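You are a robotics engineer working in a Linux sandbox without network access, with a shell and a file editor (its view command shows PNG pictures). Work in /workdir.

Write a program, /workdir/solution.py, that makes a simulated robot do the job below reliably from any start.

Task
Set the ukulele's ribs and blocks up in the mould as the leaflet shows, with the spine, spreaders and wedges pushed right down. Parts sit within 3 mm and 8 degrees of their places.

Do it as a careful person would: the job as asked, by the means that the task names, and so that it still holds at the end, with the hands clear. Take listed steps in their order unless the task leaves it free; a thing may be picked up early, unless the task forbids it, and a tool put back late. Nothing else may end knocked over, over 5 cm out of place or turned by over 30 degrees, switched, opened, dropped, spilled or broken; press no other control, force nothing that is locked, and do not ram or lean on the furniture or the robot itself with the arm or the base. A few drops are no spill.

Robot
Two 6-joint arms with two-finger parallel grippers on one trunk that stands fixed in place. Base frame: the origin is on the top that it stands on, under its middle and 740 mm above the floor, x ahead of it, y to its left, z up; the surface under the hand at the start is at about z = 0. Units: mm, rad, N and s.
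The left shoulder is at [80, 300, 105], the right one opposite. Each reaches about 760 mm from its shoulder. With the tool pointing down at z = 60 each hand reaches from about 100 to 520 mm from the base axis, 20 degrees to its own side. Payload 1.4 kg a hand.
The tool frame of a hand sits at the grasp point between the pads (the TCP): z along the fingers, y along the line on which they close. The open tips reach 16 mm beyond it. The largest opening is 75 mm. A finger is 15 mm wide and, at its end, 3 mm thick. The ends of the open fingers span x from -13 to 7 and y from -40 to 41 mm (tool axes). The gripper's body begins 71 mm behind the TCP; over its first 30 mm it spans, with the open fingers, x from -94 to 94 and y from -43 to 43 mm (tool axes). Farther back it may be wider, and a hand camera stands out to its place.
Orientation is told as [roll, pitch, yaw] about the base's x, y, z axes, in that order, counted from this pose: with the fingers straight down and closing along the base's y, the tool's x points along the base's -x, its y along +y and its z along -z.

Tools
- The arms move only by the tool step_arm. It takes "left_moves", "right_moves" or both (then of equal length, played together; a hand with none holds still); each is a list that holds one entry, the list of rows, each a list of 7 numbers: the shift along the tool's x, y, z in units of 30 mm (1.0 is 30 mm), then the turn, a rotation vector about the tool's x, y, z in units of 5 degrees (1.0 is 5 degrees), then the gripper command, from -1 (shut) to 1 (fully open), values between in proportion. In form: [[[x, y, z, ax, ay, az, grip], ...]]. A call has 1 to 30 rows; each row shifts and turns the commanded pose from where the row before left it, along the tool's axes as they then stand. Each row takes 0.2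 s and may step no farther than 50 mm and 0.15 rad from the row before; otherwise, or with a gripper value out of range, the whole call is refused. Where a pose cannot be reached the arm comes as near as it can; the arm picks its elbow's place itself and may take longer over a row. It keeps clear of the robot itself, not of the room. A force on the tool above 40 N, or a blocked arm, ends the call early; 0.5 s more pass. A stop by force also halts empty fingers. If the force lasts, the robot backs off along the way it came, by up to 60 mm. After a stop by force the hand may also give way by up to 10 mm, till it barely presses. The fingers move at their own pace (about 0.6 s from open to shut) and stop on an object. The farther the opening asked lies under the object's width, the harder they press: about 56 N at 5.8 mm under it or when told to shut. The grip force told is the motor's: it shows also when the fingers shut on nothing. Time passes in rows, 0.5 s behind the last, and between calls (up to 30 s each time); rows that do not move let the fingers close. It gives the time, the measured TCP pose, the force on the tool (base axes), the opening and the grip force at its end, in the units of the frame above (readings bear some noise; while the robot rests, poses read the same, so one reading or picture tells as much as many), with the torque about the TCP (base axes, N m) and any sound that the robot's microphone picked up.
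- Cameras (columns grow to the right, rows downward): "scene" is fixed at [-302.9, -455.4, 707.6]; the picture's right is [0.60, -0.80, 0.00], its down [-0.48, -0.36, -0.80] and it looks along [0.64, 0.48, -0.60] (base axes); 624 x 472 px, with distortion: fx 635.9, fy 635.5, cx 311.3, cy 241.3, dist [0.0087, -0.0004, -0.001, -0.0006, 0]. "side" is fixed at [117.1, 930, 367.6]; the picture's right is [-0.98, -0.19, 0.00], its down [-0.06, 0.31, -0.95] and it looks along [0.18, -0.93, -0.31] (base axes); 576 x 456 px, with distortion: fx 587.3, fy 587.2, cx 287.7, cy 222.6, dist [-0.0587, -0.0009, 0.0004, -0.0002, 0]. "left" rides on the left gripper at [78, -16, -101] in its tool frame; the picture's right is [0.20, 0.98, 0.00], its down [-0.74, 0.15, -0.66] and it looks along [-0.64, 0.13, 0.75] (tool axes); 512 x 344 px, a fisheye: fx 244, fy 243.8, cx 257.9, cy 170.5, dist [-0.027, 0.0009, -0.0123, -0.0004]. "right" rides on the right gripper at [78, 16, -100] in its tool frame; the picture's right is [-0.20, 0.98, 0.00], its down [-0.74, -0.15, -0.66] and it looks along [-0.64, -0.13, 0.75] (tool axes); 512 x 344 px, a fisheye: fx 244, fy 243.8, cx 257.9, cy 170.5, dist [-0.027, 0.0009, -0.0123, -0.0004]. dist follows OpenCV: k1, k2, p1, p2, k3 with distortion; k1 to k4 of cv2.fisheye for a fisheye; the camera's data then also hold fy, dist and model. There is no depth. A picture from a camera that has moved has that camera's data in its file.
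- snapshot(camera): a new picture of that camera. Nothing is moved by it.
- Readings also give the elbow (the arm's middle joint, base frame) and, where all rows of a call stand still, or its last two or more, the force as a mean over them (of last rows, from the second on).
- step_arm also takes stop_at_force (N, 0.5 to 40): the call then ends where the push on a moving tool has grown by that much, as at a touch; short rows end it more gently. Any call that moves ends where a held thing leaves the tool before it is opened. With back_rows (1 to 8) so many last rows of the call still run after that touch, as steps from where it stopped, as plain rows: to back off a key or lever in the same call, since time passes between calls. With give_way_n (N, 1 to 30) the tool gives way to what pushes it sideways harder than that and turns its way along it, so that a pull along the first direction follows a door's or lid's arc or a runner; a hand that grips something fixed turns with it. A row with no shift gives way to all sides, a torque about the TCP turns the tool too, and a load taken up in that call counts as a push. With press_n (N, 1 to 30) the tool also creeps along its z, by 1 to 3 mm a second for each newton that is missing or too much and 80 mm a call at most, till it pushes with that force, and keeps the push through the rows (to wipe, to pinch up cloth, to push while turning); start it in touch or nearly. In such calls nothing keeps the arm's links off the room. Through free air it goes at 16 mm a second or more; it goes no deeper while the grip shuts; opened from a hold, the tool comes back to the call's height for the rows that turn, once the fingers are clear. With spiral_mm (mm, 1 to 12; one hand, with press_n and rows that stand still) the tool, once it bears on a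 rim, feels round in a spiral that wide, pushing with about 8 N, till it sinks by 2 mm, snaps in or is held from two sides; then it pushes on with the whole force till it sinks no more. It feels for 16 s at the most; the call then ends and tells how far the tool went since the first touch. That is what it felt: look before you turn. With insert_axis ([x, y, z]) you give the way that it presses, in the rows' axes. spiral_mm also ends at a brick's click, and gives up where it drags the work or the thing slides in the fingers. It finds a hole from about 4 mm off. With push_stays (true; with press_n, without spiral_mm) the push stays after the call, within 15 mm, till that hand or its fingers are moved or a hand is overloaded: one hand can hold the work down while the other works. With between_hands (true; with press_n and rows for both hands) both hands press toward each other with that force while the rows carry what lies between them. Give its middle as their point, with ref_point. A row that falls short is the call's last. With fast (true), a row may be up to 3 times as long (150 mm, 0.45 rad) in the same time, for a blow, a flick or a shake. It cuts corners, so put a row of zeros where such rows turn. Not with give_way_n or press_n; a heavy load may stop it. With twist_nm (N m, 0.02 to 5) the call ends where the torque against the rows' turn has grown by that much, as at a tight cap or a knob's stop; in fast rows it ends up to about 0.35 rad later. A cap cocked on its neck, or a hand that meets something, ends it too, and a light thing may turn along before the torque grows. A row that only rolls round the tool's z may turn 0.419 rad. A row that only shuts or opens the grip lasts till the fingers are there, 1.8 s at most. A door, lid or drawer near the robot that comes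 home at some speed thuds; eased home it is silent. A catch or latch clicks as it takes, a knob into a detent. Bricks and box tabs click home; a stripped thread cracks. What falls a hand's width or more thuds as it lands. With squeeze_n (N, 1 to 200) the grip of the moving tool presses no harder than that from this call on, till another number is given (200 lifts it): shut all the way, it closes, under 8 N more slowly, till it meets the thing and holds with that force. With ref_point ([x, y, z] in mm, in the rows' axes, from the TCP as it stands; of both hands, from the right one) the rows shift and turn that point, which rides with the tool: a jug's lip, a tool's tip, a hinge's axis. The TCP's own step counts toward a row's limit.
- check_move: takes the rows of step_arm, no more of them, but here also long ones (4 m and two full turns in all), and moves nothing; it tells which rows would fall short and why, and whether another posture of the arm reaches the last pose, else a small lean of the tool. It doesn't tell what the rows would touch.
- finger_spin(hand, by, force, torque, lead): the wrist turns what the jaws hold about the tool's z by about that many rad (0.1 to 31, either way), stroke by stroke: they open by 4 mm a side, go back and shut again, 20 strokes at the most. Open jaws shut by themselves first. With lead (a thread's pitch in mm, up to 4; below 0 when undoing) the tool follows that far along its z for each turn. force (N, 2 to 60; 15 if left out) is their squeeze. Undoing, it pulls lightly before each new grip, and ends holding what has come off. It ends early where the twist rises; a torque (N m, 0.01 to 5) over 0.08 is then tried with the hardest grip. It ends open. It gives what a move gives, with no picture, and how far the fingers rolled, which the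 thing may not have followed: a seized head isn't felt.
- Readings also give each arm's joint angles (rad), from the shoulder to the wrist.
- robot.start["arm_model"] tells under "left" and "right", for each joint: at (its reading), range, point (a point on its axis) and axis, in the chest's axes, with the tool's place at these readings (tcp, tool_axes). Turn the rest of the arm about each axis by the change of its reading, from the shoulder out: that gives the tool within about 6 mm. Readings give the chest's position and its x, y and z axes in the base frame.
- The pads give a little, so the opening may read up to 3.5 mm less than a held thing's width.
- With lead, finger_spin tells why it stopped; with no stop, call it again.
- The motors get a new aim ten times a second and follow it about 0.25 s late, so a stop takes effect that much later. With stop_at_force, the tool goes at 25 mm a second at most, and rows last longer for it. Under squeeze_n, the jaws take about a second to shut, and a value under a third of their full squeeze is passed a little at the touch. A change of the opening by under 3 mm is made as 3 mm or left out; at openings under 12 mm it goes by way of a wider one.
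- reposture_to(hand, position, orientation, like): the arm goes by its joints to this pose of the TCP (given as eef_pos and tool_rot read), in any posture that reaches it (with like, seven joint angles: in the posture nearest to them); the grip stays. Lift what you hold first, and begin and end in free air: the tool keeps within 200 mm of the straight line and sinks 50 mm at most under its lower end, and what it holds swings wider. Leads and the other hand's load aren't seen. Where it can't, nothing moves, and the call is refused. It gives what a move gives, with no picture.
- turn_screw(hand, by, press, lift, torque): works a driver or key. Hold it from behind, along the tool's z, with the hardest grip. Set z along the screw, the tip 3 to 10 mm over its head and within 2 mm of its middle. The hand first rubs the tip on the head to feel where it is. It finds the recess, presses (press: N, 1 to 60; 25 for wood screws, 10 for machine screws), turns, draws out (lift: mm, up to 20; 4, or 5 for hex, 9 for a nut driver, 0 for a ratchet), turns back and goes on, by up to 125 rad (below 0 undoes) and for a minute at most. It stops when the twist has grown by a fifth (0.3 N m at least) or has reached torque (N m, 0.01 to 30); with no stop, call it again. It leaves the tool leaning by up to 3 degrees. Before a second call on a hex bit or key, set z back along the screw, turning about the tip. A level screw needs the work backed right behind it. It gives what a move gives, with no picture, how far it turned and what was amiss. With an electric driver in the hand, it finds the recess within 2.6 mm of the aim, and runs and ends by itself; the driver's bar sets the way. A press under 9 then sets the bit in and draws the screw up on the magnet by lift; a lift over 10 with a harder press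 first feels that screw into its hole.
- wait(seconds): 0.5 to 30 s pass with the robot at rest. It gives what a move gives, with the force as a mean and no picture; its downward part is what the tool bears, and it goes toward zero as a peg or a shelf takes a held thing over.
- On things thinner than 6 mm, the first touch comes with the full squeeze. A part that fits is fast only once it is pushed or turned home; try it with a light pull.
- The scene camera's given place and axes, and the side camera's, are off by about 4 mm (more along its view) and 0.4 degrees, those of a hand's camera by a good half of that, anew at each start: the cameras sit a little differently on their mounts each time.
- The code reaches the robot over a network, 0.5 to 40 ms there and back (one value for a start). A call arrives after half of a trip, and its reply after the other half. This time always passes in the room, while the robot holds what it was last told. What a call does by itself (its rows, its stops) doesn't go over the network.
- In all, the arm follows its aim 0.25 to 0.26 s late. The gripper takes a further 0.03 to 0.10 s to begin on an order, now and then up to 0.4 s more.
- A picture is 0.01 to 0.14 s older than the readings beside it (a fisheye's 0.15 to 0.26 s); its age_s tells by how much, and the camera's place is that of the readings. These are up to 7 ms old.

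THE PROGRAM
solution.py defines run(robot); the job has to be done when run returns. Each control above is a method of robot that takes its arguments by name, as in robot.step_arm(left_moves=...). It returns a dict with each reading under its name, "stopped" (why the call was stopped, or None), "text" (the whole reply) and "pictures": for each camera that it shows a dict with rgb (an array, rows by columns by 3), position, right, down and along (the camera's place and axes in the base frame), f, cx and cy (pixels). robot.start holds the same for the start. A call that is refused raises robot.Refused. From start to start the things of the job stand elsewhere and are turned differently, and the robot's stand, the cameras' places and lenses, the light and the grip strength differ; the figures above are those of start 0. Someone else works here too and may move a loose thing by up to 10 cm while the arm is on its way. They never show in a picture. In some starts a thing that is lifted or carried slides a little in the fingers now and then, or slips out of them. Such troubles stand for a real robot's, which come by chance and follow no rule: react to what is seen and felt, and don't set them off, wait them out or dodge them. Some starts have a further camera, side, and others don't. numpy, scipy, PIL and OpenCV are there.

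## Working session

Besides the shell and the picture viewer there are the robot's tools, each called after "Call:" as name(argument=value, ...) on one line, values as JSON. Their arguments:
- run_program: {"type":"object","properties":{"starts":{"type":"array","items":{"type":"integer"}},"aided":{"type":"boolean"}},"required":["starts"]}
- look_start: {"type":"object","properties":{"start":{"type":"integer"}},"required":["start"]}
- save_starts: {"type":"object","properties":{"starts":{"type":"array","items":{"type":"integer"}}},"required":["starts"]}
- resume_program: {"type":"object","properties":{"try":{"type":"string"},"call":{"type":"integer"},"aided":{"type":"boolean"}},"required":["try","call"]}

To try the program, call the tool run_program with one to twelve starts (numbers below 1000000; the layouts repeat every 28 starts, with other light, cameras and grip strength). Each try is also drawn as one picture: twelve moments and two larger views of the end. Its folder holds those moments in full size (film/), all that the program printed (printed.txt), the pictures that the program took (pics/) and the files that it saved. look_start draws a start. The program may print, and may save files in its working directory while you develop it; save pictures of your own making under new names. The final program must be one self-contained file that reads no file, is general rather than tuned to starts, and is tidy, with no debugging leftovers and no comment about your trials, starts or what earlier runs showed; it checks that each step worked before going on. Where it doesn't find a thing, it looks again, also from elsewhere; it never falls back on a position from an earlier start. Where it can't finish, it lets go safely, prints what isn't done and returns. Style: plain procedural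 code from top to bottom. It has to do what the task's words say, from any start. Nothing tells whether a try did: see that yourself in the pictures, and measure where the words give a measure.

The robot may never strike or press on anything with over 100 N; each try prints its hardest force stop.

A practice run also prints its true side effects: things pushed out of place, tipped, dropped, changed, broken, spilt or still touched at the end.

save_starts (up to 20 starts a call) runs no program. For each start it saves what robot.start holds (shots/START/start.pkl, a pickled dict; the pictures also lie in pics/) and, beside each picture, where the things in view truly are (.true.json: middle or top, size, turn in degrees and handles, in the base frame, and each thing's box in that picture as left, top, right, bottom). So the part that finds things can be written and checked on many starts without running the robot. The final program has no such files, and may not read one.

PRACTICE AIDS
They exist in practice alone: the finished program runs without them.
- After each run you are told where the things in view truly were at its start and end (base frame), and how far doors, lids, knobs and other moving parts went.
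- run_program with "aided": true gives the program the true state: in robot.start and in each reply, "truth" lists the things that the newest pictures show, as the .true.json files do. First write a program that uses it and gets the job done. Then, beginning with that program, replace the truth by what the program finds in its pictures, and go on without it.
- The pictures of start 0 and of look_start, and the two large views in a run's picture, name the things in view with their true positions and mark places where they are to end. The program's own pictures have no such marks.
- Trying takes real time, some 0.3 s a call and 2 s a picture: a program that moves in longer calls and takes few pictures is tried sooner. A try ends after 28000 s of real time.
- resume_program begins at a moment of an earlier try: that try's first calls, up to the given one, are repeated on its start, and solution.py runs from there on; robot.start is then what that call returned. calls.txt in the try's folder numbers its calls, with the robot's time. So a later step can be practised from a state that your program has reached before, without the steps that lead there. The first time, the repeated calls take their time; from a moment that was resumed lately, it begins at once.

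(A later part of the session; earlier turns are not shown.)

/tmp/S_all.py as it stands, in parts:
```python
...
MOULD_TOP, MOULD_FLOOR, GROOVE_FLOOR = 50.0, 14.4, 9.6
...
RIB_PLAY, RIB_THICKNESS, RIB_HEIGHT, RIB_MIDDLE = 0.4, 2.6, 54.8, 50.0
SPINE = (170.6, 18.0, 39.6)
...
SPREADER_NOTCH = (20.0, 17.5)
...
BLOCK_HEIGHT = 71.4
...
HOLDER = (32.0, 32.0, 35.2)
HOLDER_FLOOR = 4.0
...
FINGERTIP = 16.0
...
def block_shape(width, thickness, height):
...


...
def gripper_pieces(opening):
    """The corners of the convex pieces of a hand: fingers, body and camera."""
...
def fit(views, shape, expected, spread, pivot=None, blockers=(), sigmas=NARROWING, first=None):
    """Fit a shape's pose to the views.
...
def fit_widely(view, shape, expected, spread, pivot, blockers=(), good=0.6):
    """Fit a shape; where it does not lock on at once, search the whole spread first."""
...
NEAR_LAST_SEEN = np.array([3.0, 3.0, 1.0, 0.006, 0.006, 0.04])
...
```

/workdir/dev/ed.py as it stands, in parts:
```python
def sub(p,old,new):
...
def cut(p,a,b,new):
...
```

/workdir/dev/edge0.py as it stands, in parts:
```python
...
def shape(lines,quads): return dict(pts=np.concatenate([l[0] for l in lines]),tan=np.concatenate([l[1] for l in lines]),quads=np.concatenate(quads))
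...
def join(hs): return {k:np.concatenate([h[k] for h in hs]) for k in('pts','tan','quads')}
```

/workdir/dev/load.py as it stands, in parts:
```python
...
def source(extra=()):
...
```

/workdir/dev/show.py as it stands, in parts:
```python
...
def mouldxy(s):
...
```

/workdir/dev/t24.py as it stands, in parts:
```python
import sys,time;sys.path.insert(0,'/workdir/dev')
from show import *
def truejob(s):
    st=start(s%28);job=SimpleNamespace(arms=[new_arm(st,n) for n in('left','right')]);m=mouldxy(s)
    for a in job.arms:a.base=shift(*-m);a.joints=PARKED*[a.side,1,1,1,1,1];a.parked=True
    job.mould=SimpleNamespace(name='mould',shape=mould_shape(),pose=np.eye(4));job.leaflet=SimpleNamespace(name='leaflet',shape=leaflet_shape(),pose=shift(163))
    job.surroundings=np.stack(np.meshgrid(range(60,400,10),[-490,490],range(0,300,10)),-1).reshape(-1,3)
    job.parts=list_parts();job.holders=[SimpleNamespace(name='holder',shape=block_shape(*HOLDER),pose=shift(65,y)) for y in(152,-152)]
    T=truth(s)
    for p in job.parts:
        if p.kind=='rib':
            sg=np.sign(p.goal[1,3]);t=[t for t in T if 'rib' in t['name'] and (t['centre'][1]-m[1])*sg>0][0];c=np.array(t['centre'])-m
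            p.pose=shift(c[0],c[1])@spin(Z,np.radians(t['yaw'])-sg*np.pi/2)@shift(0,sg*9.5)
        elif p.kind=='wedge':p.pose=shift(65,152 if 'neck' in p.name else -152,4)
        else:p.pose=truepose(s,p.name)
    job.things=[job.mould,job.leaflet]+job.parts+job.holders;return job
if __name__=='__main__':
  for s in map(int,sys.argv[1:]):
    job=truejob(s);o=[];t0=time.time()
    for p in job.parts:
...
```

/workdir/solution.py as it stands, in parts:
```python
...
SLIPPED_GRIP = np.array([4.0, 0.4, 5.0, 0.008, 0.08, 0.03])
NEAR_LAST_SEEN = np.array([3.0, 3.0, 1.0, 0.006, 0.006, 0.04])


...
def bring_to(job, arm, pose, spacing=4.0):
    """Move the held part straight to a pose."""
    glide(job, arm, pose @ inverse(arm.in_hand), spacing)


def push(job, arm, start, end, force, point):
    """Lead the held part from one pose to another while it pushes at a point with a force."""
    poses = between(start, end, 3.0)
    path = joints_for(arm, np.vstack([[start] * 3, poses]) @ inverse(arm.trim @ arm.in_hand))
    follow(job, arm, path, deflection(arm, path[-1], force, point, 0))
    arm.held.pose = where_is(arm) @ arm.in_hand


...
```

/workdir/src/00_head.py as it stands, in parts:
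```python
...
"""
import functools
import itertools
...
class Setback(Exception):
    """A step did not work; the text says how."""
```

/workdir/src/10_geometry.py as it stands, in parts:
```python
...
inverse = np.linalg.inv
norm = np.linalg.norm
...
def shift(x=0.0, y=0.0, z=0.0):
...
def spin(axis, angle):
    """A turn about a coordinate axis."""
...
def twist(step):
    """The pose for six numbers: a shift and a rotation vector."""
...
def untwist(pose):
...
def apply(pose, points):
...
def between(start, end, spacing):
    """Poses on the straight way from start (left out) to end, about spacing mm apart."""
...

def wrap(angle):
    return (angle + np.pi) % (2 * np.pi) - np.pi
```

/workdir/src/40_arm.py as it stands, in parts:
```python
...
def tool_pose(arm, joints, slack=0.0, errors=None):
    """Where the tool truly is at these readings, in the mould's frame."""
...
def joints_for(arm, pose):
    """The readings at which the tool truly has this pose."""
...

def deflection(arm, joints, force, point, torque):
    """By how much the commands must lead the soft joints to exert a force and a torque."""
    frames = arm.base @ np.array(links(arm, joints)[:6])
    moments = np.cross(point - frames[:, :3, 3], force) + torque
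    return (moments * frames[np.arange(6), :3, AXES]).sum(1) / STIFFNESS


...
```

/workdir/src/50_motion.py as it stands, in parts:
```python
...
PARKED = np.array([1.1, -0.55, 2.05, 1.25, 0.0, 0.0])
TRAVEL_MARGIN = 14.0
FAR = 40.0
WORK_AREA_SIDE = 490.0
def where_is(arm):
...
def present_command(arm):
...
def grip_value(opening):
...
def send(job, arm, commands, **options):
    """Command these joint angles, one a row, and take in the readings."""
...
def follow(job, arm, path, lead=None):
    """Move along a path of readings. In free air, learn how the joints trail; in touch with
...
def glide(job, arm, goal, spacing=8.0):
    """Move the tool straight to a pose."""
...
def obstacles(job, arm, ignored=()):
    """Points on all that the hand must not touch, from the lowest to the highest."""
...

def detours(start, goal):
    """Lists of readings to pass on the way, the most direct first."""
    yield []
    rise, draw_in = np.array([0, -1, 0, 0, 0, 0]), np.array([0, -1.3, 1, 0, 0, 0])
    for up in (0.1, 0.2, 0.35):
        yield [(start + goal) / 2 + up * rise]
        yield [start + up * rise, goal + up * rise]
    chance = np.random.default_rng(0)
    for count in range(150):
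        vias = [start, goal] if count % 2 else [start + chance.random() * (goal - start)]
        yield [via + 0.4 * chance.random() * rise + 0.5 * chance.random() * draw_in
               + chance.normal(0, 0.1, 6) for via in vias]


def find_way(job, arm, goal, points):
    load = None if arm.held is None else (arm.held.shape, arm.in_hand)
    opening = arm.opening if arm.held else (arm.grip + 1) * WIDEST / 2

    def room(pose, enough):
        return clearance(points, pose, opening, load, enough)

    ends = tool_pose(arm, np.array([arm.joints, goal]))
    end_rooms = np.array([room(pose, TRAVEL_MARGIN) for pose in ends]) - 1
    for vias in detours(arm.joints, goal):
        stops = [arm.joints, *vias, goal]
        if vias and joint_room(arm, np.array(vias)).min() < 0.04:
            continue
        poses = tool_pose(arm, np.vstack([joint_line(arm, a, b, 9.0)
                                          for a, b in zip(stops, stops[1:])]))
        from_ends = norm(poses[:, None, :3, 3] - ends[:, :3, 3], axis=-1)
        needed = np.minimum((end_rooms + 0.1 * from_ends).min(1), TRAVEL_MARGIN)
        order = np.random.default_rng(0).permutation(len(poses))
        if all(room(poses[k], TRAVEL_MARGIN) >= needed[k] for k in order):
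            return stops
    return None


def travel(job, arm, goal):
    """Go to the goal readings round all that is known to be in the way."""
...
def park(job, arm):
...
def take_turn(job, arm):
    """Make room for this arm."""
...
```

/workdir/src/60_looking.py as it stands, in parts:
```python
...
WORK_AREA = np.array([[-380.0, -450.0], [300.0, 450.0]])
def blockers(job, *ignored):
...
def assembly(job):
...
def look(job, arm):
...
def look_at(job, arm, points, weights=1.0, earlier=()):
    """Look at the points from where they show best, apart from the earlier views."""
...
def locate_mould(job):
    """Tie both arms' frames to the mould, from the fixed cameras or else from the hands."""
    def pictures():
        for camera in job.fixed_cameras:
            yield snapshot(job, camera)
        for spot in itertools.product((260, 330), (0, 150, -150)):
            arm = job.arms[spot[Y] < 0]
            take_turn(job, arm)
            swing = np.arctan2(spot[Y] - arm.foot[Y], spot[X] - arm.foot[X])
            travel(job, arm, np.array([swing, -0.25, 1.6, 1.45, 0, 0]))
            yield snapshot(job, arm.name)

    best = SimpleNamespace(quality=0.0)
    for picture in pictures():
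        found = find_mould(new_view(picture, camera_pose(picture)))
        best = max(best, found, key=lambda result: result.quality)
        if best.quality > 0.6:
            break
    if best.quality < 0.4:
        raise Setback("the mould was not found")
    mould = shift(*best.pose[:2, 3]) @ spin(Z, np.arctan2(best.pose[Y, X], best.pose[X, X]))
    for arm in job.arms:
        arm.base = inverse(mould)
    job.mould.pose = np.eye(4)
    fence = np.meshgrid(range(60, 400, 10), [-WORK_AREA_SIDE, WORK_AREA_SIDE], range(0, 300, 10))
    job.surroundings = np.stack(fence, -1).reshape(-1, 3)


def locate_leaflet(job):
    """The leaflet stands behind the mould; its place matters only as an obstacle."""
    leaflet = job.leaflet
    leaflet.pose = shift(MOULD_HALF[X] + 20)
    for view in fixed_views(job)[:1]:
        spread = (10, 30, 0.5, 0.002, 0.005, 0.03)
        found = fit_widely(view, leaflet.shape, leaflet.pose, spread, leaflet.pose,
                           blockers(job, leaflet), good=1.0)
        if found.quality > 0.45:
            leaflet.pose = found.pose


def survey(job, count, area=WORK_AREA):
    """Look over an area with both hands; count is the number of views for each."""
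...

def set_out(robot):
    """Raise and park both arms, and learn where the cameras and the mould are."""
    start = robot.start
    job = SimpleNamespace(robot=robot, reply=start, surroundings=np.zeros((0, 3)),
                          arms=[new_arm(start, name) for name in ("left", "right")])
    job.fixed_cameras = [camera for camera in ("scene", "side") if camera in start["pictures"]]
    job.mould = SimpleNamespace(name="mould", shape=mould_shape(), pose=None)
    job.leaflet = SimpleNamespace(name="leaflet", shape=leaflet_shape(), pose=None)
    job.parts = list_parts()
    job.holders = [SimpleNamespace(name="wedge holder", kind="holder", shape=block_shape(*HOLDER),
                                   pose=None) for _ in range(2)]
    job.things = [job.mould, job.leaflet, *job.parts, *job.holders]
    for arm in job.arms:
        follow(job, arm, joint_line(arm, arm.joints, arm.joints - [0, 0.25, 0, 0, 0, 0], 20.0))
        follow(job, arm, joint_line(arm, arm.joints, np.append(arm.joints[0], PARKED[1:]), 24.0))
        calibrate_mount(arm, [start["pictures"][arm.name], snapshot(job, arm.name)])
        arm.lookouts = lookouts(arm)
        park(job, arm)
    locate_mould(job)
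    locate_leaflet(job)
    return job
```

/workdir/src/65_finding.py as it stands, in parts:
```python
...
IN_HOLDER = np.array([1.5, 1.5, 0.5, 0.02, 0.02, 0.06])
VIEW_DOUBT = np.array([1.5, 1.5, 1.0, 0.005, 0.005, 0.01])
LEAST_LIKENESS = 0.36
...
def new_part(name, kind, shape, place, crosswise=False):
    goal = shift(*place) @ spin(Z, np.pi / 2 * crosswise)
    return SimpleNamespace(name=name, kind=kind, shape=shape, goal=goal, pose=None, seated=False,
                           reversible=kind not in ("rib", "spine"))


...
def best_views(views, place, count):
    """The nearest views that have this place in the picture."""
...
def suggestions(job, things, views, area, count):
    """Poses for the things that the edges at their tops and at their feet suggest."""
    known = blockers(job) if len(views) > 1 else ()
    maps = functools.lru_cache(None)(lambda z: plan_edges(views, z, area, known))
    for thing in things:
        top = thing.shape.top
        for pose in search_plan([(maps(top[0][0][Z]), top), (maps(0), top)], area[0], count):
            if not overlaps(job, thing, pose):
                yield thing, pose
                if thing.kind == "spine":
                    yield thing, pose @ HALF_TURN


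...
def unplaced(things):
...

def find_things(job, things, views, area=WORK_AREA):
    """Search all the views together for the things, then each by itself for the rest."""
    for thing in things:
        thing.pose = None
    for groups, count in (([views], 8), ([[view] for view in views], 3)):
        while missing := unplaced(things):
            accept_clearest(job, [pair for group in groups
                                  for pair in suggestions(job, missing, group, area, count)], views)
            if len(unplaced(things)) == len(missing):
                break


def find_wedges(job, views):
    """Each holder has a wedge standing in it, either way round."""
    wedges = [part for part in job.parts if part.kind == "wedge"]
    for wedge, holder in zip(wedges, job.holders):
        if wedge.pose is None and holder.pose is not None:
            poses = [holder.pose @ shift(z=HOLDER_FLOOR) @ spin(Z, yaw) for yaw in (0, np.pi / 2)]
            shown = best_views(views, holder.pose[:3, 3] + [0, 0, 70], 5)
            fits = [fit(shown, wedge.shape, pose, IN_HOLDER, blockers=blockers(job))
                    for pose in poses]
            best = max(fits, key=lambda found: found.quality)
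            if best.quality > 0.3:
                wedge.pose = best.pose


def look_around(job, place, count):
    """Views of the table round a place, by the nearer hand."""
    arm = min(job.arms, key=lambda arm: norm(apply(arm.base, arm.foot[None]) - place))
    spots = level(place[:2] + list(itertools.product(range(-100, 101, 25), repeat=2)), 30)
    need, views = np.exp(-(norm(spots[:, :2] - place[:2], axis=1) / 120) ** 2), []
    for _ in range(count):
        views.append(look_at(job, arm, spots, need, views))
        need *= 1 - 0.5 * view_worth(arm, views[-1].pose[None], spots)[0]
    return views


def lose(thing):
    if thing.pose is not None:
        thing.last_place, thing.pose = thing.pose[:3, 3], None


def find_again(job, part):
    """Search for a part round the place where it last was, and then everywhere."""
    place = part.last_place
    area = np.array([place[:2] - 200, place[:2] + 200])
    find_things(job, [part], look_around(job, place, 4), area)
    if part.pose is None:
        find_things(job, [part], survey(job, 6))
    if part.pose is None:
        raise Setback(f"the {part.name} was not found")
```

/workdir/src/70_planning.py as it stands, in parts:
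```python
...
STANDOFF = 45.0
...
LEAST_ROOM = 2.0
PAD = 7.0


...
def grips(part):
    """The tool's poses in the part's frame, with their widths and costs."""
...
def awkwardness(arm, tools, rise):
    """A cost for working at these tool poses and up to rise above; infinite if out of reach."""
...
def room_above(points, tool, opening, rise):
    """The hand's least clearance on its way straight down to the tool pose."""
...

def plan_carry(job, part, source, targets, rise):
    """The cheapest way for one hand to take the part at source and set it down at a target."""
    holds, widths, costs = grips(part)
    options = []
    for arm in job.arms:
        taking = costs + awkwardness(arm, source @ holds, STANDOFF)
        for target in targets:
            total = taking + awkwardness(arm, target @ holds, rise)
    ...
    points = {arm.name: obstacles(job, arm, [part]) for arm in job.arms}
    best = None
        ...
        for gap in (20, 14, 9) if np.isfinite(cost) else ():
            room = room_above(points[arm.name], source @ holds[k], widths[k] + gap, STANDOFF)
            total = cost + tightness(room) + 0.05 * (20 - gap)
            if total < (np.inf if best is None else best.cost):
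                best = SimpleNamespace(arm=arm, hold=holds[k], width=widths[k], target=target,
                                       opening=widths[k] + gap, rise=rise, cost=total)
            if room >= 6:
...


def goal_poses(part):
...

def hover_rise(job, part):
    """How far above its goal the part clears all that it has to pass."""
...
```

```bash
cd /workdir && python3 - <<'EOF'
import sys;sys.path.insert(0,'/workdir/dev')
from ed import *
# --- motion: high routes first
sub('50_motion.py','TRAVEL_MARGIN = 14.0','TRAVEL_MARGIN = 14.0\nABOVE_PARTS = 100.0')
cut('50_motion.py','def detours','    rise, draw_in','''def raised(arm, joints):
    """These readings with the shoulder drawn back till the hand and its load are above all."""
    points = np.vstack(gripper_pieces(arm.opening))
    if arm.held is not None:
        points = np.vstack([points, apply(arm.in_hand, arm.held.shape.points)])
    options = joints - np.outer(np.arange(0, 0.5, 0.02), [0, 1, 0, 0, 0, 0])
    high = apply(tool_pose(arm, options), points)[..., Z].min(1) > ABOVE_PARTS
    return options[high.argmax()]


def detours(arm, goal):
    """Lists of readings to pass on the way, the best first."""
    start = arm.joints
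    yield [raised(arm, joints) for joints in (start, goal) if (raised(arm, joints) != joints).any()]
    yield []
''')
sub('50_motion.py','detours(arm.joints, goal)','detours(arm, goal)')
# --- planning
sub('70_planning.py','''                best = SimpleNamespace(arm=arm, hold=holds[k], width=widths[k], target=target,
                                       opening=widths[k] + gap, rise=rise, cost=total)''','''                best = SimpleNamespace(arm=arm, hold=holds[k], width=widths[k], source=source,
                                       target=target, opening=widths[k] + gap, cost=total)''')
sub('70_planning.py','def plan_carry(job, part, source, targets, rise):','def plan_carry(job, part, source, targets):')
sub('70_planning.py','''    holds, widths, costs = grips(part)
    options = []''','''    holds, widths, costs = grips(part)
    lift, rise = (rise_to_clear(job, part, pose) for pose in (source, targets[0]))
    options = []''')
sub('70_planning.py','awkwardness(arm, source @ holds, STANDOFF)','awkwardness(arm, source @ holds, lift)')
sub('70_planning.py','widths[k] + gap, STANDOFF)','widths[k] + gap, lift)')
cut('70_planning.py','def hover_rise',None,'''def stopovers(job, part):
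    """Free places on the table, the likeliest to suit both a first and a second carry first."""
    x, y, yaw = job.chance.uniform([-280, -290, -np.pi], [130, 290, np.pi], (3000, 3)).T
    spots = (shift(x, y) @ spin(Z, yaw))[x > job.arms[0].base[X, 3] + 130]
    points = np.vstack([obstacles(job, arm, [part]) for arm in job.arms])
    standing = cKDTree(points[points[:, Z] < ABOVE_PARTS, :2])
    outlines = apply(spots, part.shape.points[::12])[..., :2]
    spots = spots[standing.query(outlines, distance_upper_bound=25)[0].min(1) > 25][:250]
    holds, _, costs = (column[::3] for column in grips(part))
    first, second = np.full((2, len(spots)), np.inf)
    for arm in job.arms:
        there = costs + awkwardness(arm, spots[:, None] @ holds, STANDOFF)
        first = np.minimum(first, (there + awkwardness(arm, part.pose @ holds, STANDOFF)).min(1))
        for goal in goal_poses(part):
            second = np.minimum(second, (there + awkwardness(arm, goal @ holds, 70.0)).min(1))
    return spots[np.argsort(first + second)]


def plan_move(job, part):
    """Plan the part's next carry: to its goal or, where no one grip suits both ends of the
    way, to a place on the table."""
    best = plan_carry(job, part, part.pose, goal_poses(part))
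    least = np.inf if best is None else best.cost
    for spot in stopovers(job, part)[:12] if least > AWKWARD and part.kind != "wedge" else ():
        second = plan_carry(job, part, spot, goal_poses(part))
        first = second and plan_carry(job, part, part.pose, [spot])
        if first and first.cost + second.cost + 1 < least:
            best, least = first, first.cost + second.cost + 1
            if least < 8:
                break
    if best is None:
        raise Setback("no hand can take it and reach its place")
    return best
''')
sub('70_planning.py','def plan_carry','''def rise_to_clear(job, part, pose):
    """How far the part has to be above this pose to be clear of the mould and all in it."""
    outline = cKDTree(apply(pose, part.shape.points)[:, :2])
    around = np.vstack([apply(thing.pose, thing.shape.skin) for thing in assembly(job)])
    near = outline.query(around[:, :2], distance_upper_bound=15)[0] < 15
    return max(STANDOFF, around[near, Z].max(initial=0) + 10 - pose[Z, 3])


def plan_carry''')
sub('70_planning.py','PAD = 7.0','PAD = 7.0\nAWKWARD = 6.0')
sub('60_looking.py','job = SimpleNamespace(robot=robot, reply=start, surroundings=np.zeros((0, 3)),\n','job = SimpleNamespace(robot=robot, reply=start, surroundings=np.zeros((0, 3)),\n                          chance=np.random.default_rng(0),\n')
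cut('60_looking.py','def set_out','    start = robot.start','def new_job(robot):\n')
sub('60_looking.py','''    job.things = [job.mould, job.leaflet, *job.parts, *job.holders]
''','''    job.things = [job.mould, job.leaflet, *job.parts, *job.holders]
    return job


def set_out(job):
    """Raise and park both arms, and learn where the cameras and the mould are."""
''')
sub('60_looking.py','[start["pictures"][arm.name], snapshot','[job.robot.start["pictures"][arm.name], snapshot')
sub('60_looking.py','''    locate_leaflet(job)
    return job
''','''    locate_leaflet(job)
''')
sub('60_looking.py','''shape=block_shape(*HOLDER),
                                   pose=None) for _ in range(2)]''','''shape=block_shape(*HOLDER),
                                   pose=None, last_place=None, seated=False) for _ in range(2)]''')
sub('65_finding.py','reversible=kind not in','last_place=None, reversible=kind not in')
cut('65_finding.py','def find_wedges','def look_around','''def find_wedges(job, views):
    """A holder may have a wedge standing in it, either way round."""
    for holder, wedge in itertools.product(job.holders, job.parts):
        if wedge.kind == "wedge" and wedge.pose is None and holder.pose is not None:
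            poses = [holder.pose @ shift(z=HOLDER_FLOOR) @ spin(Z, yaw) for yaw in (0, np.pi / 2)]
            shown = best_views(views, holder.pose[:3, 3] + [0, 0, 70], 5)
            fits = [fit(shown, wedge.shape, pose, IN_HOLDER, blockers=blockers(job))
                    for pose in poses]
            best = max(fits, key=lambda found: found.quality)
            taken = any(part.pose is not None and norm((part.pose - best.pose)[:3, 3]) < 15
                        for part in job.parts)
            if best.quality > 0.3 and not taken:
                wedge.pose = best.pose


def find_missing(job, views, area=WORK_AREA):
    missing = [thing for thing in unplaced(job.parts + job.holders) if thing.kind != "wedge"]
    find_things(job, missing, views, area)
    find_wedges(job, views)


''')
sub('65_finding.py','''    for thing in things:
        thing.pose = None
    for groups''','''    for groups''')
sub('65_finding.py','def find_things(job, things, views, area=WORK_AREA):','def find_things(job, things, views, area):')
cut('65_finding.py','def lose',None,'''def lose(thing):
    thing.last_place, thing.pose, thing.seated = thing.pose[:3, 3], None, False


def find_again(job, thing):
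    """Search for a thing round the place where it last was, and then everywhere."""
    place = thing.last_place
    if place is not None:
        area = np.array([place[:2] - 200, place[:2] + 200])
        find_missing(job, look_around(job, place, 4), area)
    if thing.pose is None:
        find_missing(job, survey(job, 6))
    if thing.pose is None:
        raise Setback(f"the {thing.name} was not found")


def check_places(job, view):
    """Make sure that the loose things in this view still stand where they stood."""
    moved = []
    for thing in job.parts + job.holders:
        if thing.pose is not None and not thing.seated:
            found = fit_widely(view, thing.shape, thing.pose, NEAR_LAST_SEEN, thing.pose,
                               blockers(job, thing), 0.3)
            if found.count > 60 and found.quality < 0.3:
                moved.append(thing)
    for thing in moved:
        lose(thing)
    if moved:
        find_again(job, moved[0])
        raise Setback(f"the {moved[0].name} was not where it had been")
''')
sub('65_finding.py','VIEW_DOUBT =','NEAR_LAST_SEEN = np.array([3.0, 3.0, 1.0, 0.006, 0.006, 0.04])\nVIEW_DOUBT =')
EOF
cat > src/75_handling.py <<'EOF'
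# ---------------------------------------------------------------------------------------------
# Taking, carrying and letting go
# ---------------------------------------------------------------------------------------------

FRESH_GRIP = np.array([2.0, 0.4, 0.8, 0.006, 0.005, 0.04])
FIRM_GRIP = np.array([0.3, 0.2, 0.3, 0.002, 0.002, 0.003])
SLIPPED_GRIP = np.array([4.0, 0.4, 5.0, 0.008, 0.08, 0.02])
JUST_LET_GO = np.array([2.0, 2.0, 2.0, 0.02, 0.02, 0.02])
PAD_GIVE = 0.9


def set_fingers(job, arm, opening):
    arm.grip = grip_value(opening)
    send(job, arm, [present_command(arm)] * 3)


def rise_by(job, arm, height):
    glide(job, arm, shift(z=height) @ where_is(arm), 6.0)


def approach(job, part, plan):
    """Bring the open fingers round the part, looking on the way."""
    arm = plan.arm
    take_turn(job, arm)
    arm.grip = grip_value(plan.opening)
    above = joints_for(arm, shift(z=rise_to_clear(job, part, part.pose)) @ part.pose @ plan.hold)
    for joints in (raised(arm, above), above):
        if np.abs(joints - arm.joints).max() > 0.05:
            travel(job, arm, joints)
            check_places(job, look(job, arm))
    glide(job, arm, shift(z=STANDOFF - 15) @ part.pose @ plan.hold)
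    found = fit_widely(look(job, arm), part.shape, part.pose, NEAR_LAST_SEEN, part.pose,
                       blockers(job, part))
    if found.quality < 0.3:
        lose(part)
        raise Setback("it is not under the hand")
    part.pose = found.pose
    if room_above(obstacles(job, arm, [part]), part.pose @ plan.hold, plan.opening, 20) < 0:
        raise Setback("there is no room for the fingers")
    glide(job, arm, shift(z=STANDOFF - 22) @ part.pose @ plan.hold, 4.0)
    glide(job, arm, part.pose @ plan.hold, 4.0)


def take(job, part, plan):
    """Grip the part, measure how it lies in the hand while it still stands, and lift it."""
    arm = plan.arm
    approach(job, part, plan)
    set_fingers(job, arm, 0.0)
    if not -2.0 < plan.width - PAD_GIVE - arm.opening < 1.3:
        set_fingers(job, arm, plan.opening)
        lose(part)
        raise Setback("the fingers did not close on it as they should")
    off = untwist(inverse(part.pose @ plan.hold) @ where_is(arm)) * [1, 0, 1, 0, 1, 0]
    arm.held, arm.in_hand = part, inverse(plan.hold @ twist(off))
    view = look(job, arm)
    found = fit_widely(view, part.shape, part.pose, FRESH_GRIP, view.tool, blockers(job, part))
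    part.pose, arm.in_hand = found.pose, inverse(view.tool) @ found.pose
    rise_by(job, arm, rise_to_clear(job, part, part.pose))
    watch(job, arm)


def watch(job, arm):
    """Look where the held part is, and notice if it has slid in the fingers."""
    part, view = arm.held, look(job, arm)
    if arm.opening < 0.4:
        raise Setback("it has slipped out of the fingers")
    hiding = blockers(job, part)
    firm = fit([view], part.shape, part.pose, FIRM_GRIP, view.tool, hiding, (1.0, 0.8))
    slid = fit_widely(view, part.shape, part.pose, SLIPPED_GRIP, view.tool, hiding, 0.45)
    if slid.count > 30 and slid.quality > max(firm.quality + 0.1, 0.4):
        part.pose, arm.in_hand = slid.pose, inverse(view.tool) @ slid.pose


def bring_to(job, arm, pose):
    """Move the held part straight to a pose."""
    glide(job, arm, pose @ inverse(arm.in_hand), 4.0)


def displacement(pose, goal, point):
    """The shift and turn, in the mould's axes, of the point of a part that goal puts at point."""
    return untwist(shift(*-point) @ pose @ inverse(goal) @ shift(*point))


def steer(job, arm, pose, point, tolerance):
    """Bring the held part to a pose, until the camera shows this point of it in its place."""
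    for _ in range(4):
        bring_to(job, arm, pose)
        watch(job, arm)
        off = displacement(arm.held.pose, pose, point)
        if np.abs(off[:2]).max() < tolerance and abs(off[Z]) < 3:
            break


def push(job, arm, start, end, force, point):
    """Lead the held part from one pose to another while it pushes at a point with a force."""
    poses = np.vstack([[start] * 3, between(start, end, 3.0)])
    path = joints_for(arm, poses @ inverse(arm.trim @ arm.in_hand))
    follow(job, arm, path, deflection(arm, path[-1], force, point))
    arm.held.pose = where_is(arm) @ arm.in_hand


def carry_over(job, arm, target):
    part = arm.held
    hover = shift(z=rise_to_clear(job, part, target)) @ target
    travel(job, arm, joints_for(arm, hover @ inverse(arm.in_hand)))
    watch(job, arm)


def let_go(job, arm):
    """Ease off, open the fingers and draw them up; give the part's pose as it then shows."""
    part = arm.held
    push(job, arm, part.pose, part.pose, (0, 0, -1), part.pose[:3, 3])
    set_fingers(job, arm, arm.opening + 9)
    arm.held = None
    rise_by(job, arm, STANDOFF)
    return fit_widely(look(job, arm), part.shape, part.pose, JUST_LET_GO, part.pose,
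                      blockers(job, part))


def put_down(job, arm, spot):
    """Stand the held part on the table."""
    part = arm.held
    carry_over(job, arm, spot)
    steer(job, arm, shift(z=8) @ spot, spot[:3, 3], 3.0)
    bring_to(job, arm, shift(z=-3) @ spot)
    part.pose = where_is(arm) @ arm.in_hand
    found = let_go(job, arm)
    part.pose = upright(found.pose, spot[Z, 3])
    if found.quality < 0.3:
        lose(part)
EOF
cat > src/80_seating.py <<'EOF'
# ---------------------------------------------------------------------------------------------
# Seating a part
#
# The fits are closer than the arm can aim. So a part meets a narrow opening leaning and a little
# aside, dips its lowest corner in, is pushed sideways against the walls, and is then set upright.
# ---------------------------------------------------------------------------------------------

RIB_TOP = MOULD_FLOOR + RIB_HEIGHT
SPINE_TOP = GROOVE_FLOOR + SPINE[Z]
PLACE_TOLERANCE = np.array([2.9, 2.9, 2.3, 0.1, 0.1, 0.1])
PRESS = 12.0


def new_gate(rim, corner, aside=(0, 0), lean=(0, 0), pushes=(), tolerance=1.0, feeler=None):
    """A rim that the part's corner has to pass: how far aside and with what roll and pitch it
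    comes, the forces (each with its point) that it is then pushed with, and one that keeps it
    against a wall on the way down."""
    return SimpleNamespace(rise=rim - corner[Z], corner=np.array(corner), aside=np.array(aside),
                           lean=np.radians(lean), pushes=pushes, tolerance=tolerance,
                           feeler=feeler)


def gates(job, part):
    """The rims that the part meets on its way down, from the top."""
    x, y, z = middle = part.goal[:3, 3]
    length, thickness, _ = np.ptp(part.shape.points, axis=0)
    if part.kind == "rib":
        side = np.sign(y)
        tail, waist = (-length / 2, 30 * side, z), (0, 30 * side, MOULD_TOP)
        if len(assembly(job)) == 1:
            return [new_gate(MOULD_TOP, tail, (1.5, -3 * side), (0, -2), [((-2, 0, 0), waist)])]
        return [new_gate(RIB_TOP, tail, (1.5, 3.5 * side), (0, -2), tolerance=1.5),
                new_gate(MOULD_TOP, tail, (1.5, 0.3 * side), (0, -2), [((-2, -side, 0), waist)])]
    if part.kind == "block":
        out = np.sign(x)
        corner = (x - out * thickness / 2, -length / 2, z)
        return [new_gate(RIB_TOP, corner, (-5 * out, 2), (3, -6 * out), tolerance=2.5),
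                new_gate(MOULD_FLOOR, corner, (-0.5 * out, 2.5), (3, -6 * out),
                         [((-2.5 * out, -2.5, -2), corner)], 1.3, (1.2 * out, 0, -1.5))]
    if part.kind == "spine":
        edge = -thickness / 2
        return [new_gate(MOULD_FLOOR, (x - length / 2, edge, z), (2.5, 2.5), (7, -0.5),
                         [((0, -2, -2), (-40, edge, z)), ((-3, -3, -2), (0, edge, z))], 1.2)]
    if part.kind == "spreader":
        corner = (x - thickness / 2, 0, z + SPREADER_NOTCH[1])
        return [new_gate(RIB_TOP, middle, tolerance=1.5),
                new_gate(SPINE_TOP, middle, tolerance=0.8),
                new_gate(SPINE_TOP, corner, (1.8, 0), (0, -7), [((-2, 0, -2), corner)])]
    corner = (x, -thickness / 2, z)
    return [new_gate(GROOVE_FLOOR + BLOCK_HEIGHT, middle, (-4 * np.sign(x), 0), tolerance=2.5),
            new_gate(SPINE_TOP, corner, (0, 2), (7, 0), tolerance=1.3),
            new_gate(MOULD_FLOOR, corner, (0, 2.2), (7, 0), [((0, -2.5, -3), corner)], 1.2)]


def leaning(goal, gate, aside, rise):
    turn = spin(X, gate.lean[0]) @ spin(Y, gate.lean[1])
    return shift(*aside, rise) @ shift(*gate.corner) @ turn @ shift(*-gate.corner) @ goal


def pass_gate(job, arm, goal, gate, aside):
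    """Try once to take the held part past a rim; say whether it went."""
    def corner_rise():
        watch(job, arm)
        return displacement(arm.held.pose, goal, gate.corner)[Z]

    low = max(gate.rise - 6, 0.0)
    above, below = (leaning(goal, gate, aside, rise) for rise in (gate.rise + 3.5, low))
    steer(job, arm, above, gate.corner + [*aside, gate.rise], gate.tolerance)
    if gate.feeler:
        push(job, arm, above, below, gate.feeler, gate.corner)
    else:
        bring_to(job, arm, below)
    if gate.pushes:
        if corner_rise() > gate.rise - 0.5:
            push(job, arm, below, below, (0, 0, -2), gate.corner)
        cornered = leaning(goal, gate, (0, 0), low)
        for force, point in gate.pushes:
            push(job, arm, cornered, cornered, force, point)
        push(job, arm, cornered, shift(z=low) @ goal, np.multiply(force, (0.7, 0.7, 1.5)), point)
    through = corner_rise() < gate.rise - 2.5
    off = displacement(arm.held.pose, goal, goal[:3, 3])
    return through and (not gate.pushes or (np.abs(off[:2]).max() < 3.5 and off[Z] < low + 3))


def in_place(pose, goal):
    return (np.abs(displacement(pose, goal, goal[:3, 3])) < PLACE_TOLERANCE).all()


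def seat(job, arm, goal):
    """Take the held part down past each rim, and press it home."""
    part, middle = arm.held, goal[:3, 3]
    for gate in gates(job, part):
        for attempt in range(6):
            aside = gate.aside + job.chance.uniform(-1, 1, 2) * min(0.4 * attempt, 1.5)
            if pass_gate(job, arm, goal, gate, aside):
                break
            rise = displacement(part.pose, goal, gate.corner)[Z]
            rise_by(job, arm, max(gate.rise + 7 - rise, 4))
        else:
            raise Setback("it does not go into its place")
    push(job, arm, shift(z=part.pose[Z, 3] - middle[Z]) @ goal, goal, (0, 0, -3), middle)
    outward = 5 * np.sign(middle[Y])
    for press in (PRESS, 2 * PRESS):
        push(job, arm, goal, goal, (0, outward, -press / (1 + abs(outward) / 2)), middle)
        watch(job, arm)
        if in_place(part.pose, goal):
            return
    raise Setback("it does not go right down")


def check_seated(job, arm, part, goal, found):
    """Confirm, from other places if need be, that the part stayed where it was set."""
    views = []
    while not (found.quality > 0.35 and in_place(found.pose, goal)):
        if len(views) == 2:
            part.pose = found.pose
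            if found.quality < 0.3:
                lose(part)
            raise Setback("it did not stay in its place")
        views.append(look_at(job, arm, apply(goal, part.shape.points[::10]), earlier=views))
        found = fit(views, part.shape, part.pose, JUST_LET_GO, blockers=blockers(job, part))
    part.pose, part.seated = upright(found.pose, goal[Z, 3]), True
EOF
cat > src/90_job.py <<'EOF'
# ---------------------------------------------------------------------------------------------
# The job
# ---------------------------------------------------------------------------------------------

ATTEMPTS = 7


def recover(job, plan):
    """Get the hand clear after a setback, and put back what it still holds."""
    arm, part = plan.arm, plan.arm.held
    if part is not None:
        part.pose = where_is(arm) @ arm.in_hand
        if arm.opening < 0.4:
            arm.held = None
            lose(part)
    if arm.held is not None:
        rise_by(job, arm, max(rise_to_clear(job, part, part.pose) - STANDOFF / 2, 10))
        if part.kind != "wedge":
            put_down(job, arm, plan.source if plan.source[Z, 3] < 3 else stopovers(job, part)[0])
    elif where_is(arm)[Z, 3] < ABOVE_PARTS + FINGERTIP:
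        rise_by(job, arm, 30)


def install(job, part):
    """Bring one part to its place, by way of the table if need be."""
    plan = None
    for _ in range(ATTEMPTS):
        try:
            if plan is None or plan.arm.held is None:
                if part.pose is None:
                    find_again(job, part)
                plan = plan_move(job, part)
                take(job, part, plan)
            if plan.target[Z, 3] < GROOVE_FLOOR / 2:
                put_down(job, plan.arm, plan.target)
                continue
            carry_over(job, plan.arm, plan.target)
            seat(job, plan.arm, plan.target)
            check_seated(job, plan.arm, part, plan.target, let_go(job, plan.arm))
            return
        except Setback as setback:
            print(f"Trouble with the {part.name}: {setback}.")
            if plan is not None:
                with contextlib.suppress(Setback):
                    recover(job, plan)
    raise Setback(f"the {part.name} could not be set in its place")


def withdraw(job):
    """Set down whatever is still held, and park both hands."""
    for arm in sorted(job.arms, key=lambda arm: arm.parked):
        with contextlib.suppress(Setback):
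            if arm.held is not None:
                put_down(job, arm, stopovers(job, arm.held)[0])
            park(job, arm)


def run(robot):
    job = new_job(robot)
    try:
        set_out(job)
        find_missing(job, survey(job, 5))
        for part in job.parts:
            install(job, part)
    except Setback as setback:
        print(f"Stopping: {setback}.")
    withdraw(job)
    undone = [part.name for part in job.parts if not part.seated]
    print("Not done: " + ", ".join(undone) if undone else "All parts are in their places.")
EOF
python3 - <<'EOF'
import sys;sys.path.insert(0,'/workdir/dev')
from ed import *
sub('00_head.py','import functools','import contextlib\nimport functools')
cut('10_geometry.py','def wrap',None,'''def upright(pose, z):
    """The nearest pose that stands upright at this height."""
    return shift(*pose[:2, 3], z) @ spin(Z, np.arctan2(pose[Y, X], pose[X, X]))
''')
sub('60_looking.py','mould = shift(*best.pose[:2, 3]) @ spin(Z, np.arctan2(best.pose[Y, X], best.pose[X, X]))\n    for arm in job.arms:\n        arm.base = inverse(mould)','for arm in job.arms:\n        arm.base = inverse(upright(best.pose, 0))')
sub('40_arm.py','def deflection(arm, joints, force, point, torque):','def deflection(arm, joints, force, point):')
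sub('40_arm.py','to exert a force and a torque.','to exert a force at a point.')
sub('40_arm.py','force) + torque','force)')
s=open('/workdir/dev/t24.py').read()
s=s.replace("job=SimpleNamespace(arms","job=SimpleNamespace(chance=np.random.default_rng(0),arms")
s=s[:s.index('    for p in job.parts:\n        r=hover')]+'''    for p in job.parts:
      for leg in range(3):
        try:b=plan_move(job,p)
        except Setback:o.append('--NONE--');break
        tilt=np.degrees(np.arcsin(b.hold[2,0]));tip=(b.hold@[0,0,16,1])[2];relay=b.target[2,3]<3
        o.append(f'{b.arm.name[0]}{b.cost:.1f}/{tilt:.0f}'+('>' if relay else ''));p.pose=b.target
        if not relay:break
      p.pose=p.goal;p.seated=True
    print(s,mouldxy(s)[:2],' '.join(o),f'{time.time()-t0:.0f}s',flush=True)
'''
open('/workdir/dev/t24.py','w').write(s)
EOF
python3 dev/build.py; (python3 dev/t24.py $(seq 0 13) > /tmp/a.txt 2>&1 & python3 dev/t24.py $(seq 14 27) > /tmp/b.txt 2>&1; wait; cat /tmp/a.txt /tmp/b.txt)
```

```text
1843 lines
0 [310. 120.] l1.8/0 r2.6/-16 l2.5/-16 l2.5/8 r3.9/-24 l2.9/-8 r1.0/0> l2.9/-8 l2.9/-8 l2.7/-16 l3.6/-24 8s
1 [360. -30.] l2.2/-8 r2.2/-8 r0.9/0> r3.1/-24 r2.6/-8 r1.2/-8 l2.9/-8 r3.1/-16 r3.4/-16 l4.2/-40 r3.6/-24 6s
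2 [310.  20.] l1.8/0 r2.2/-8 l2.9/-24 l1.7/0 r1.2/-8 l2.9/-8 r3.6/-16 l1.0/0> l3.1/-16 l3.0/-24 r4.0/-32 8s
3 [ 360. -230.] r1.8/0 r1.8/0 r2.5/-16 r1.7/0 r1.1/0 l4.3/-40 r2.9/-8 r3.1/-8 r2.6/-16 r3.6/-8 7s
4 [310.  20.] l1.8/0 r2.2/-8 l2.9/-24 l1.9/0 r1.1/0> r1.2/-8 l2.9/-8 r3.1/-8 l3.1/-16 l3.0/-24 r4.0/-32 5s
5 [360. -30.] l2.2/-8 r2.2/-8 r3.1/-24 r1.9/0 r1.2/-8 l2.9/-8 r3.1/-16 l4.6/-32 l4.2/-40 r3.6/-24 4s
6 [360. 120.] l1.8/0 r2.8/-16 l2.5/-16 l2.0/0 r1.1/0> l1.2/-8 l2.9/-8 l3.1/-16 l3.1/-16 l3.0/-24 l4.0/-32 5s
7 [360. 120.] l1.8/0 r2.8/-16 l2.5/-16 l2.7/0 r4.7/-32 l2.9/-8 l2.9/-8 l3.1/-16 l3.0/-24 l4.0/-32 6s
8 [ 360. -130.] l2.6/-16 r2.1/0 r2.5/-16 r3.2/-24 r1.1/0> r1.2/0 l3.5/-24 r2.9/-8 r3.2/-16 r3.3/-24 r3.6/-16 7s
9 [360. 120.] l1.8/0 r2.8/-16 l2.5/-16 l2.7/0 l4.0/-24 l2.9/-8 l4.3/-16 l3.1/-16 l3.0/-24 l4.0/-32 6s
10 [ 360. -130.] l2.6/-16 r2.1/0 r0.7/0> r2.5/-16 r1.7/0 r1.2/-8> r1.2/0 l3.5/-24 r2.9/-8 r3.1/-16 r3.3/-24 r3.6/-16 9s
11 [360. 120.] l1.8/0 r2.8/-16 l2.5/-16 l1.7/0 r1.1/0> l1.2/-8 l2.9/-8 r1.0/0> l3.2/-16 l3.1/-16 l3.0/-24 l4.0/-32 10s
12 [360.  70.] l1.8/0 r2.6/-16 l2.9/-24 l1.7/0 r1.1/0> l1.2/-8 l2.9/-8 l3.1/-16 l4.0/-24 l3.0/-24 r4.3/-32 6s
13 [360. 120.] l1.8/0 r2.8/-16 l2.5/-16 l2.6/0 r4.7/-32 l2.9/-8 l2.9/-8 l3.4/8 l3.0/-24 l4.0/-32 5s
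14 [310. 120.] l1.8/0 r2.6/-16 l2.5/-16 l1.7/0 r1.1/0> l1.1/0 l2.9/-8 r4.6/-32 l2.9/-8 l2.7/-16 l3.6/-24 6s
15 [260.  70.] l1.8/0 r2.2/-8 r3.1/-32 l2.0/0 r1.6/-16 l2.9/-8 r1.0/0> l2.9/0 l3.0/-8 l2.8/-16 l4.2/-24 9s
16 [360. 120.] l1.8/0 r2.8/-16 l2.9/-24 l2.2/0 r4.7/-32 l2.9/-8 r1.0/0> l2.9/-8 l3.1/-16 l3.0/-24 l4.0/-32 9s
17 [360. 120.] l1.8/0 r3.6/-16 l2.9/-24 l1.7/0 r4.7/-32 l2.9/-8 r1.0/-8> l2.9/-8 l3.1/-16 l3.0/-24 l4.0/-32 11s
18 [360.  70.] l1.8/0 r2.6/-16 l2.9/-24 l3.2/0 r2.9/-24 l2.9/-8 r4.6/-32 l3.1/-16 l3.0/-24 r4.3/-32 5s
19 [360. -30.] l2.2/-8 r2.2/-8 r3.1/-24 r1.9/0 r1.1/0> r1.2/-8 l2.9/-8 r1.0/8> r3.1/-16 l4.6/-32 l4.2/-40 r3.6/-24 9s
20 [360.  70.] l1.8/0 r2.8/-16 l2.9/-24 l1.7/0 r1.4/-16> l1.2/-8 l2.9/-8 r4.6/-32 l4.0/-16 l3.0/-24 r4.3/-32 5s
21 [360.  70.] l1.8/0 r2.6/-16 l2.9/-24 l1.7/0 r1.1/0> l1.2/-8 l2.9/-8 r4.6/-32 l4.0/-8 l3.0/-24 r4.3/-32 7s
22 [360.  70.] l1.8/0 r2.6/-16 l2.9/-24 l1.7/0 r2.9/-24 l2.9/-8 r4.6/-32 l3.1/-16 l3.0/-24 r4.3/-32 5s
23 [360.  70.] l1.8/0 r2.6/-16 l2.9/-24 l1.7/0 r1.1/0> l1.4/-8 l3.1/-16 r4.6/-32 l3.1/-16 l3.0/-24 r4.3/-32 5s
24 [360.  70.] l1.8/0 r2.6/-16 l2.9/-24 l1.7/0 r1.1/0> l1.4/-8 l2.9/-8 l3.7/-16 l4.6/16 l3.0/-24 r4.3/-32 6s
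25 [360.  70.] l1.8/0 r2.6/-16 l2.9/-24 l1.7/0 r1.1/0> l1.4/-8 l2.9/-8 r1.0/0> l2.9/-8 l3.1/-16 l3.0/-24 r4.3/-32 8s
26 [360. -30.] l2.2/-8 r2.2/-8 r3.1/-24 r2.3/-8 r1.2/-8 l2.9/-8 r3.1/-16 l1.0/0> l4.6/-32 l4.2/-40 r3.6/-24 8s
27 [ 360. -130.] l2.6/-16 r2.1/0 r2.5/-16 r1.7/0 r1.2/-8> r1.2/0 l3.5/-24 r2.9/-8 r3.6/0 r3.3/-24 r3.6/-16 5s
```

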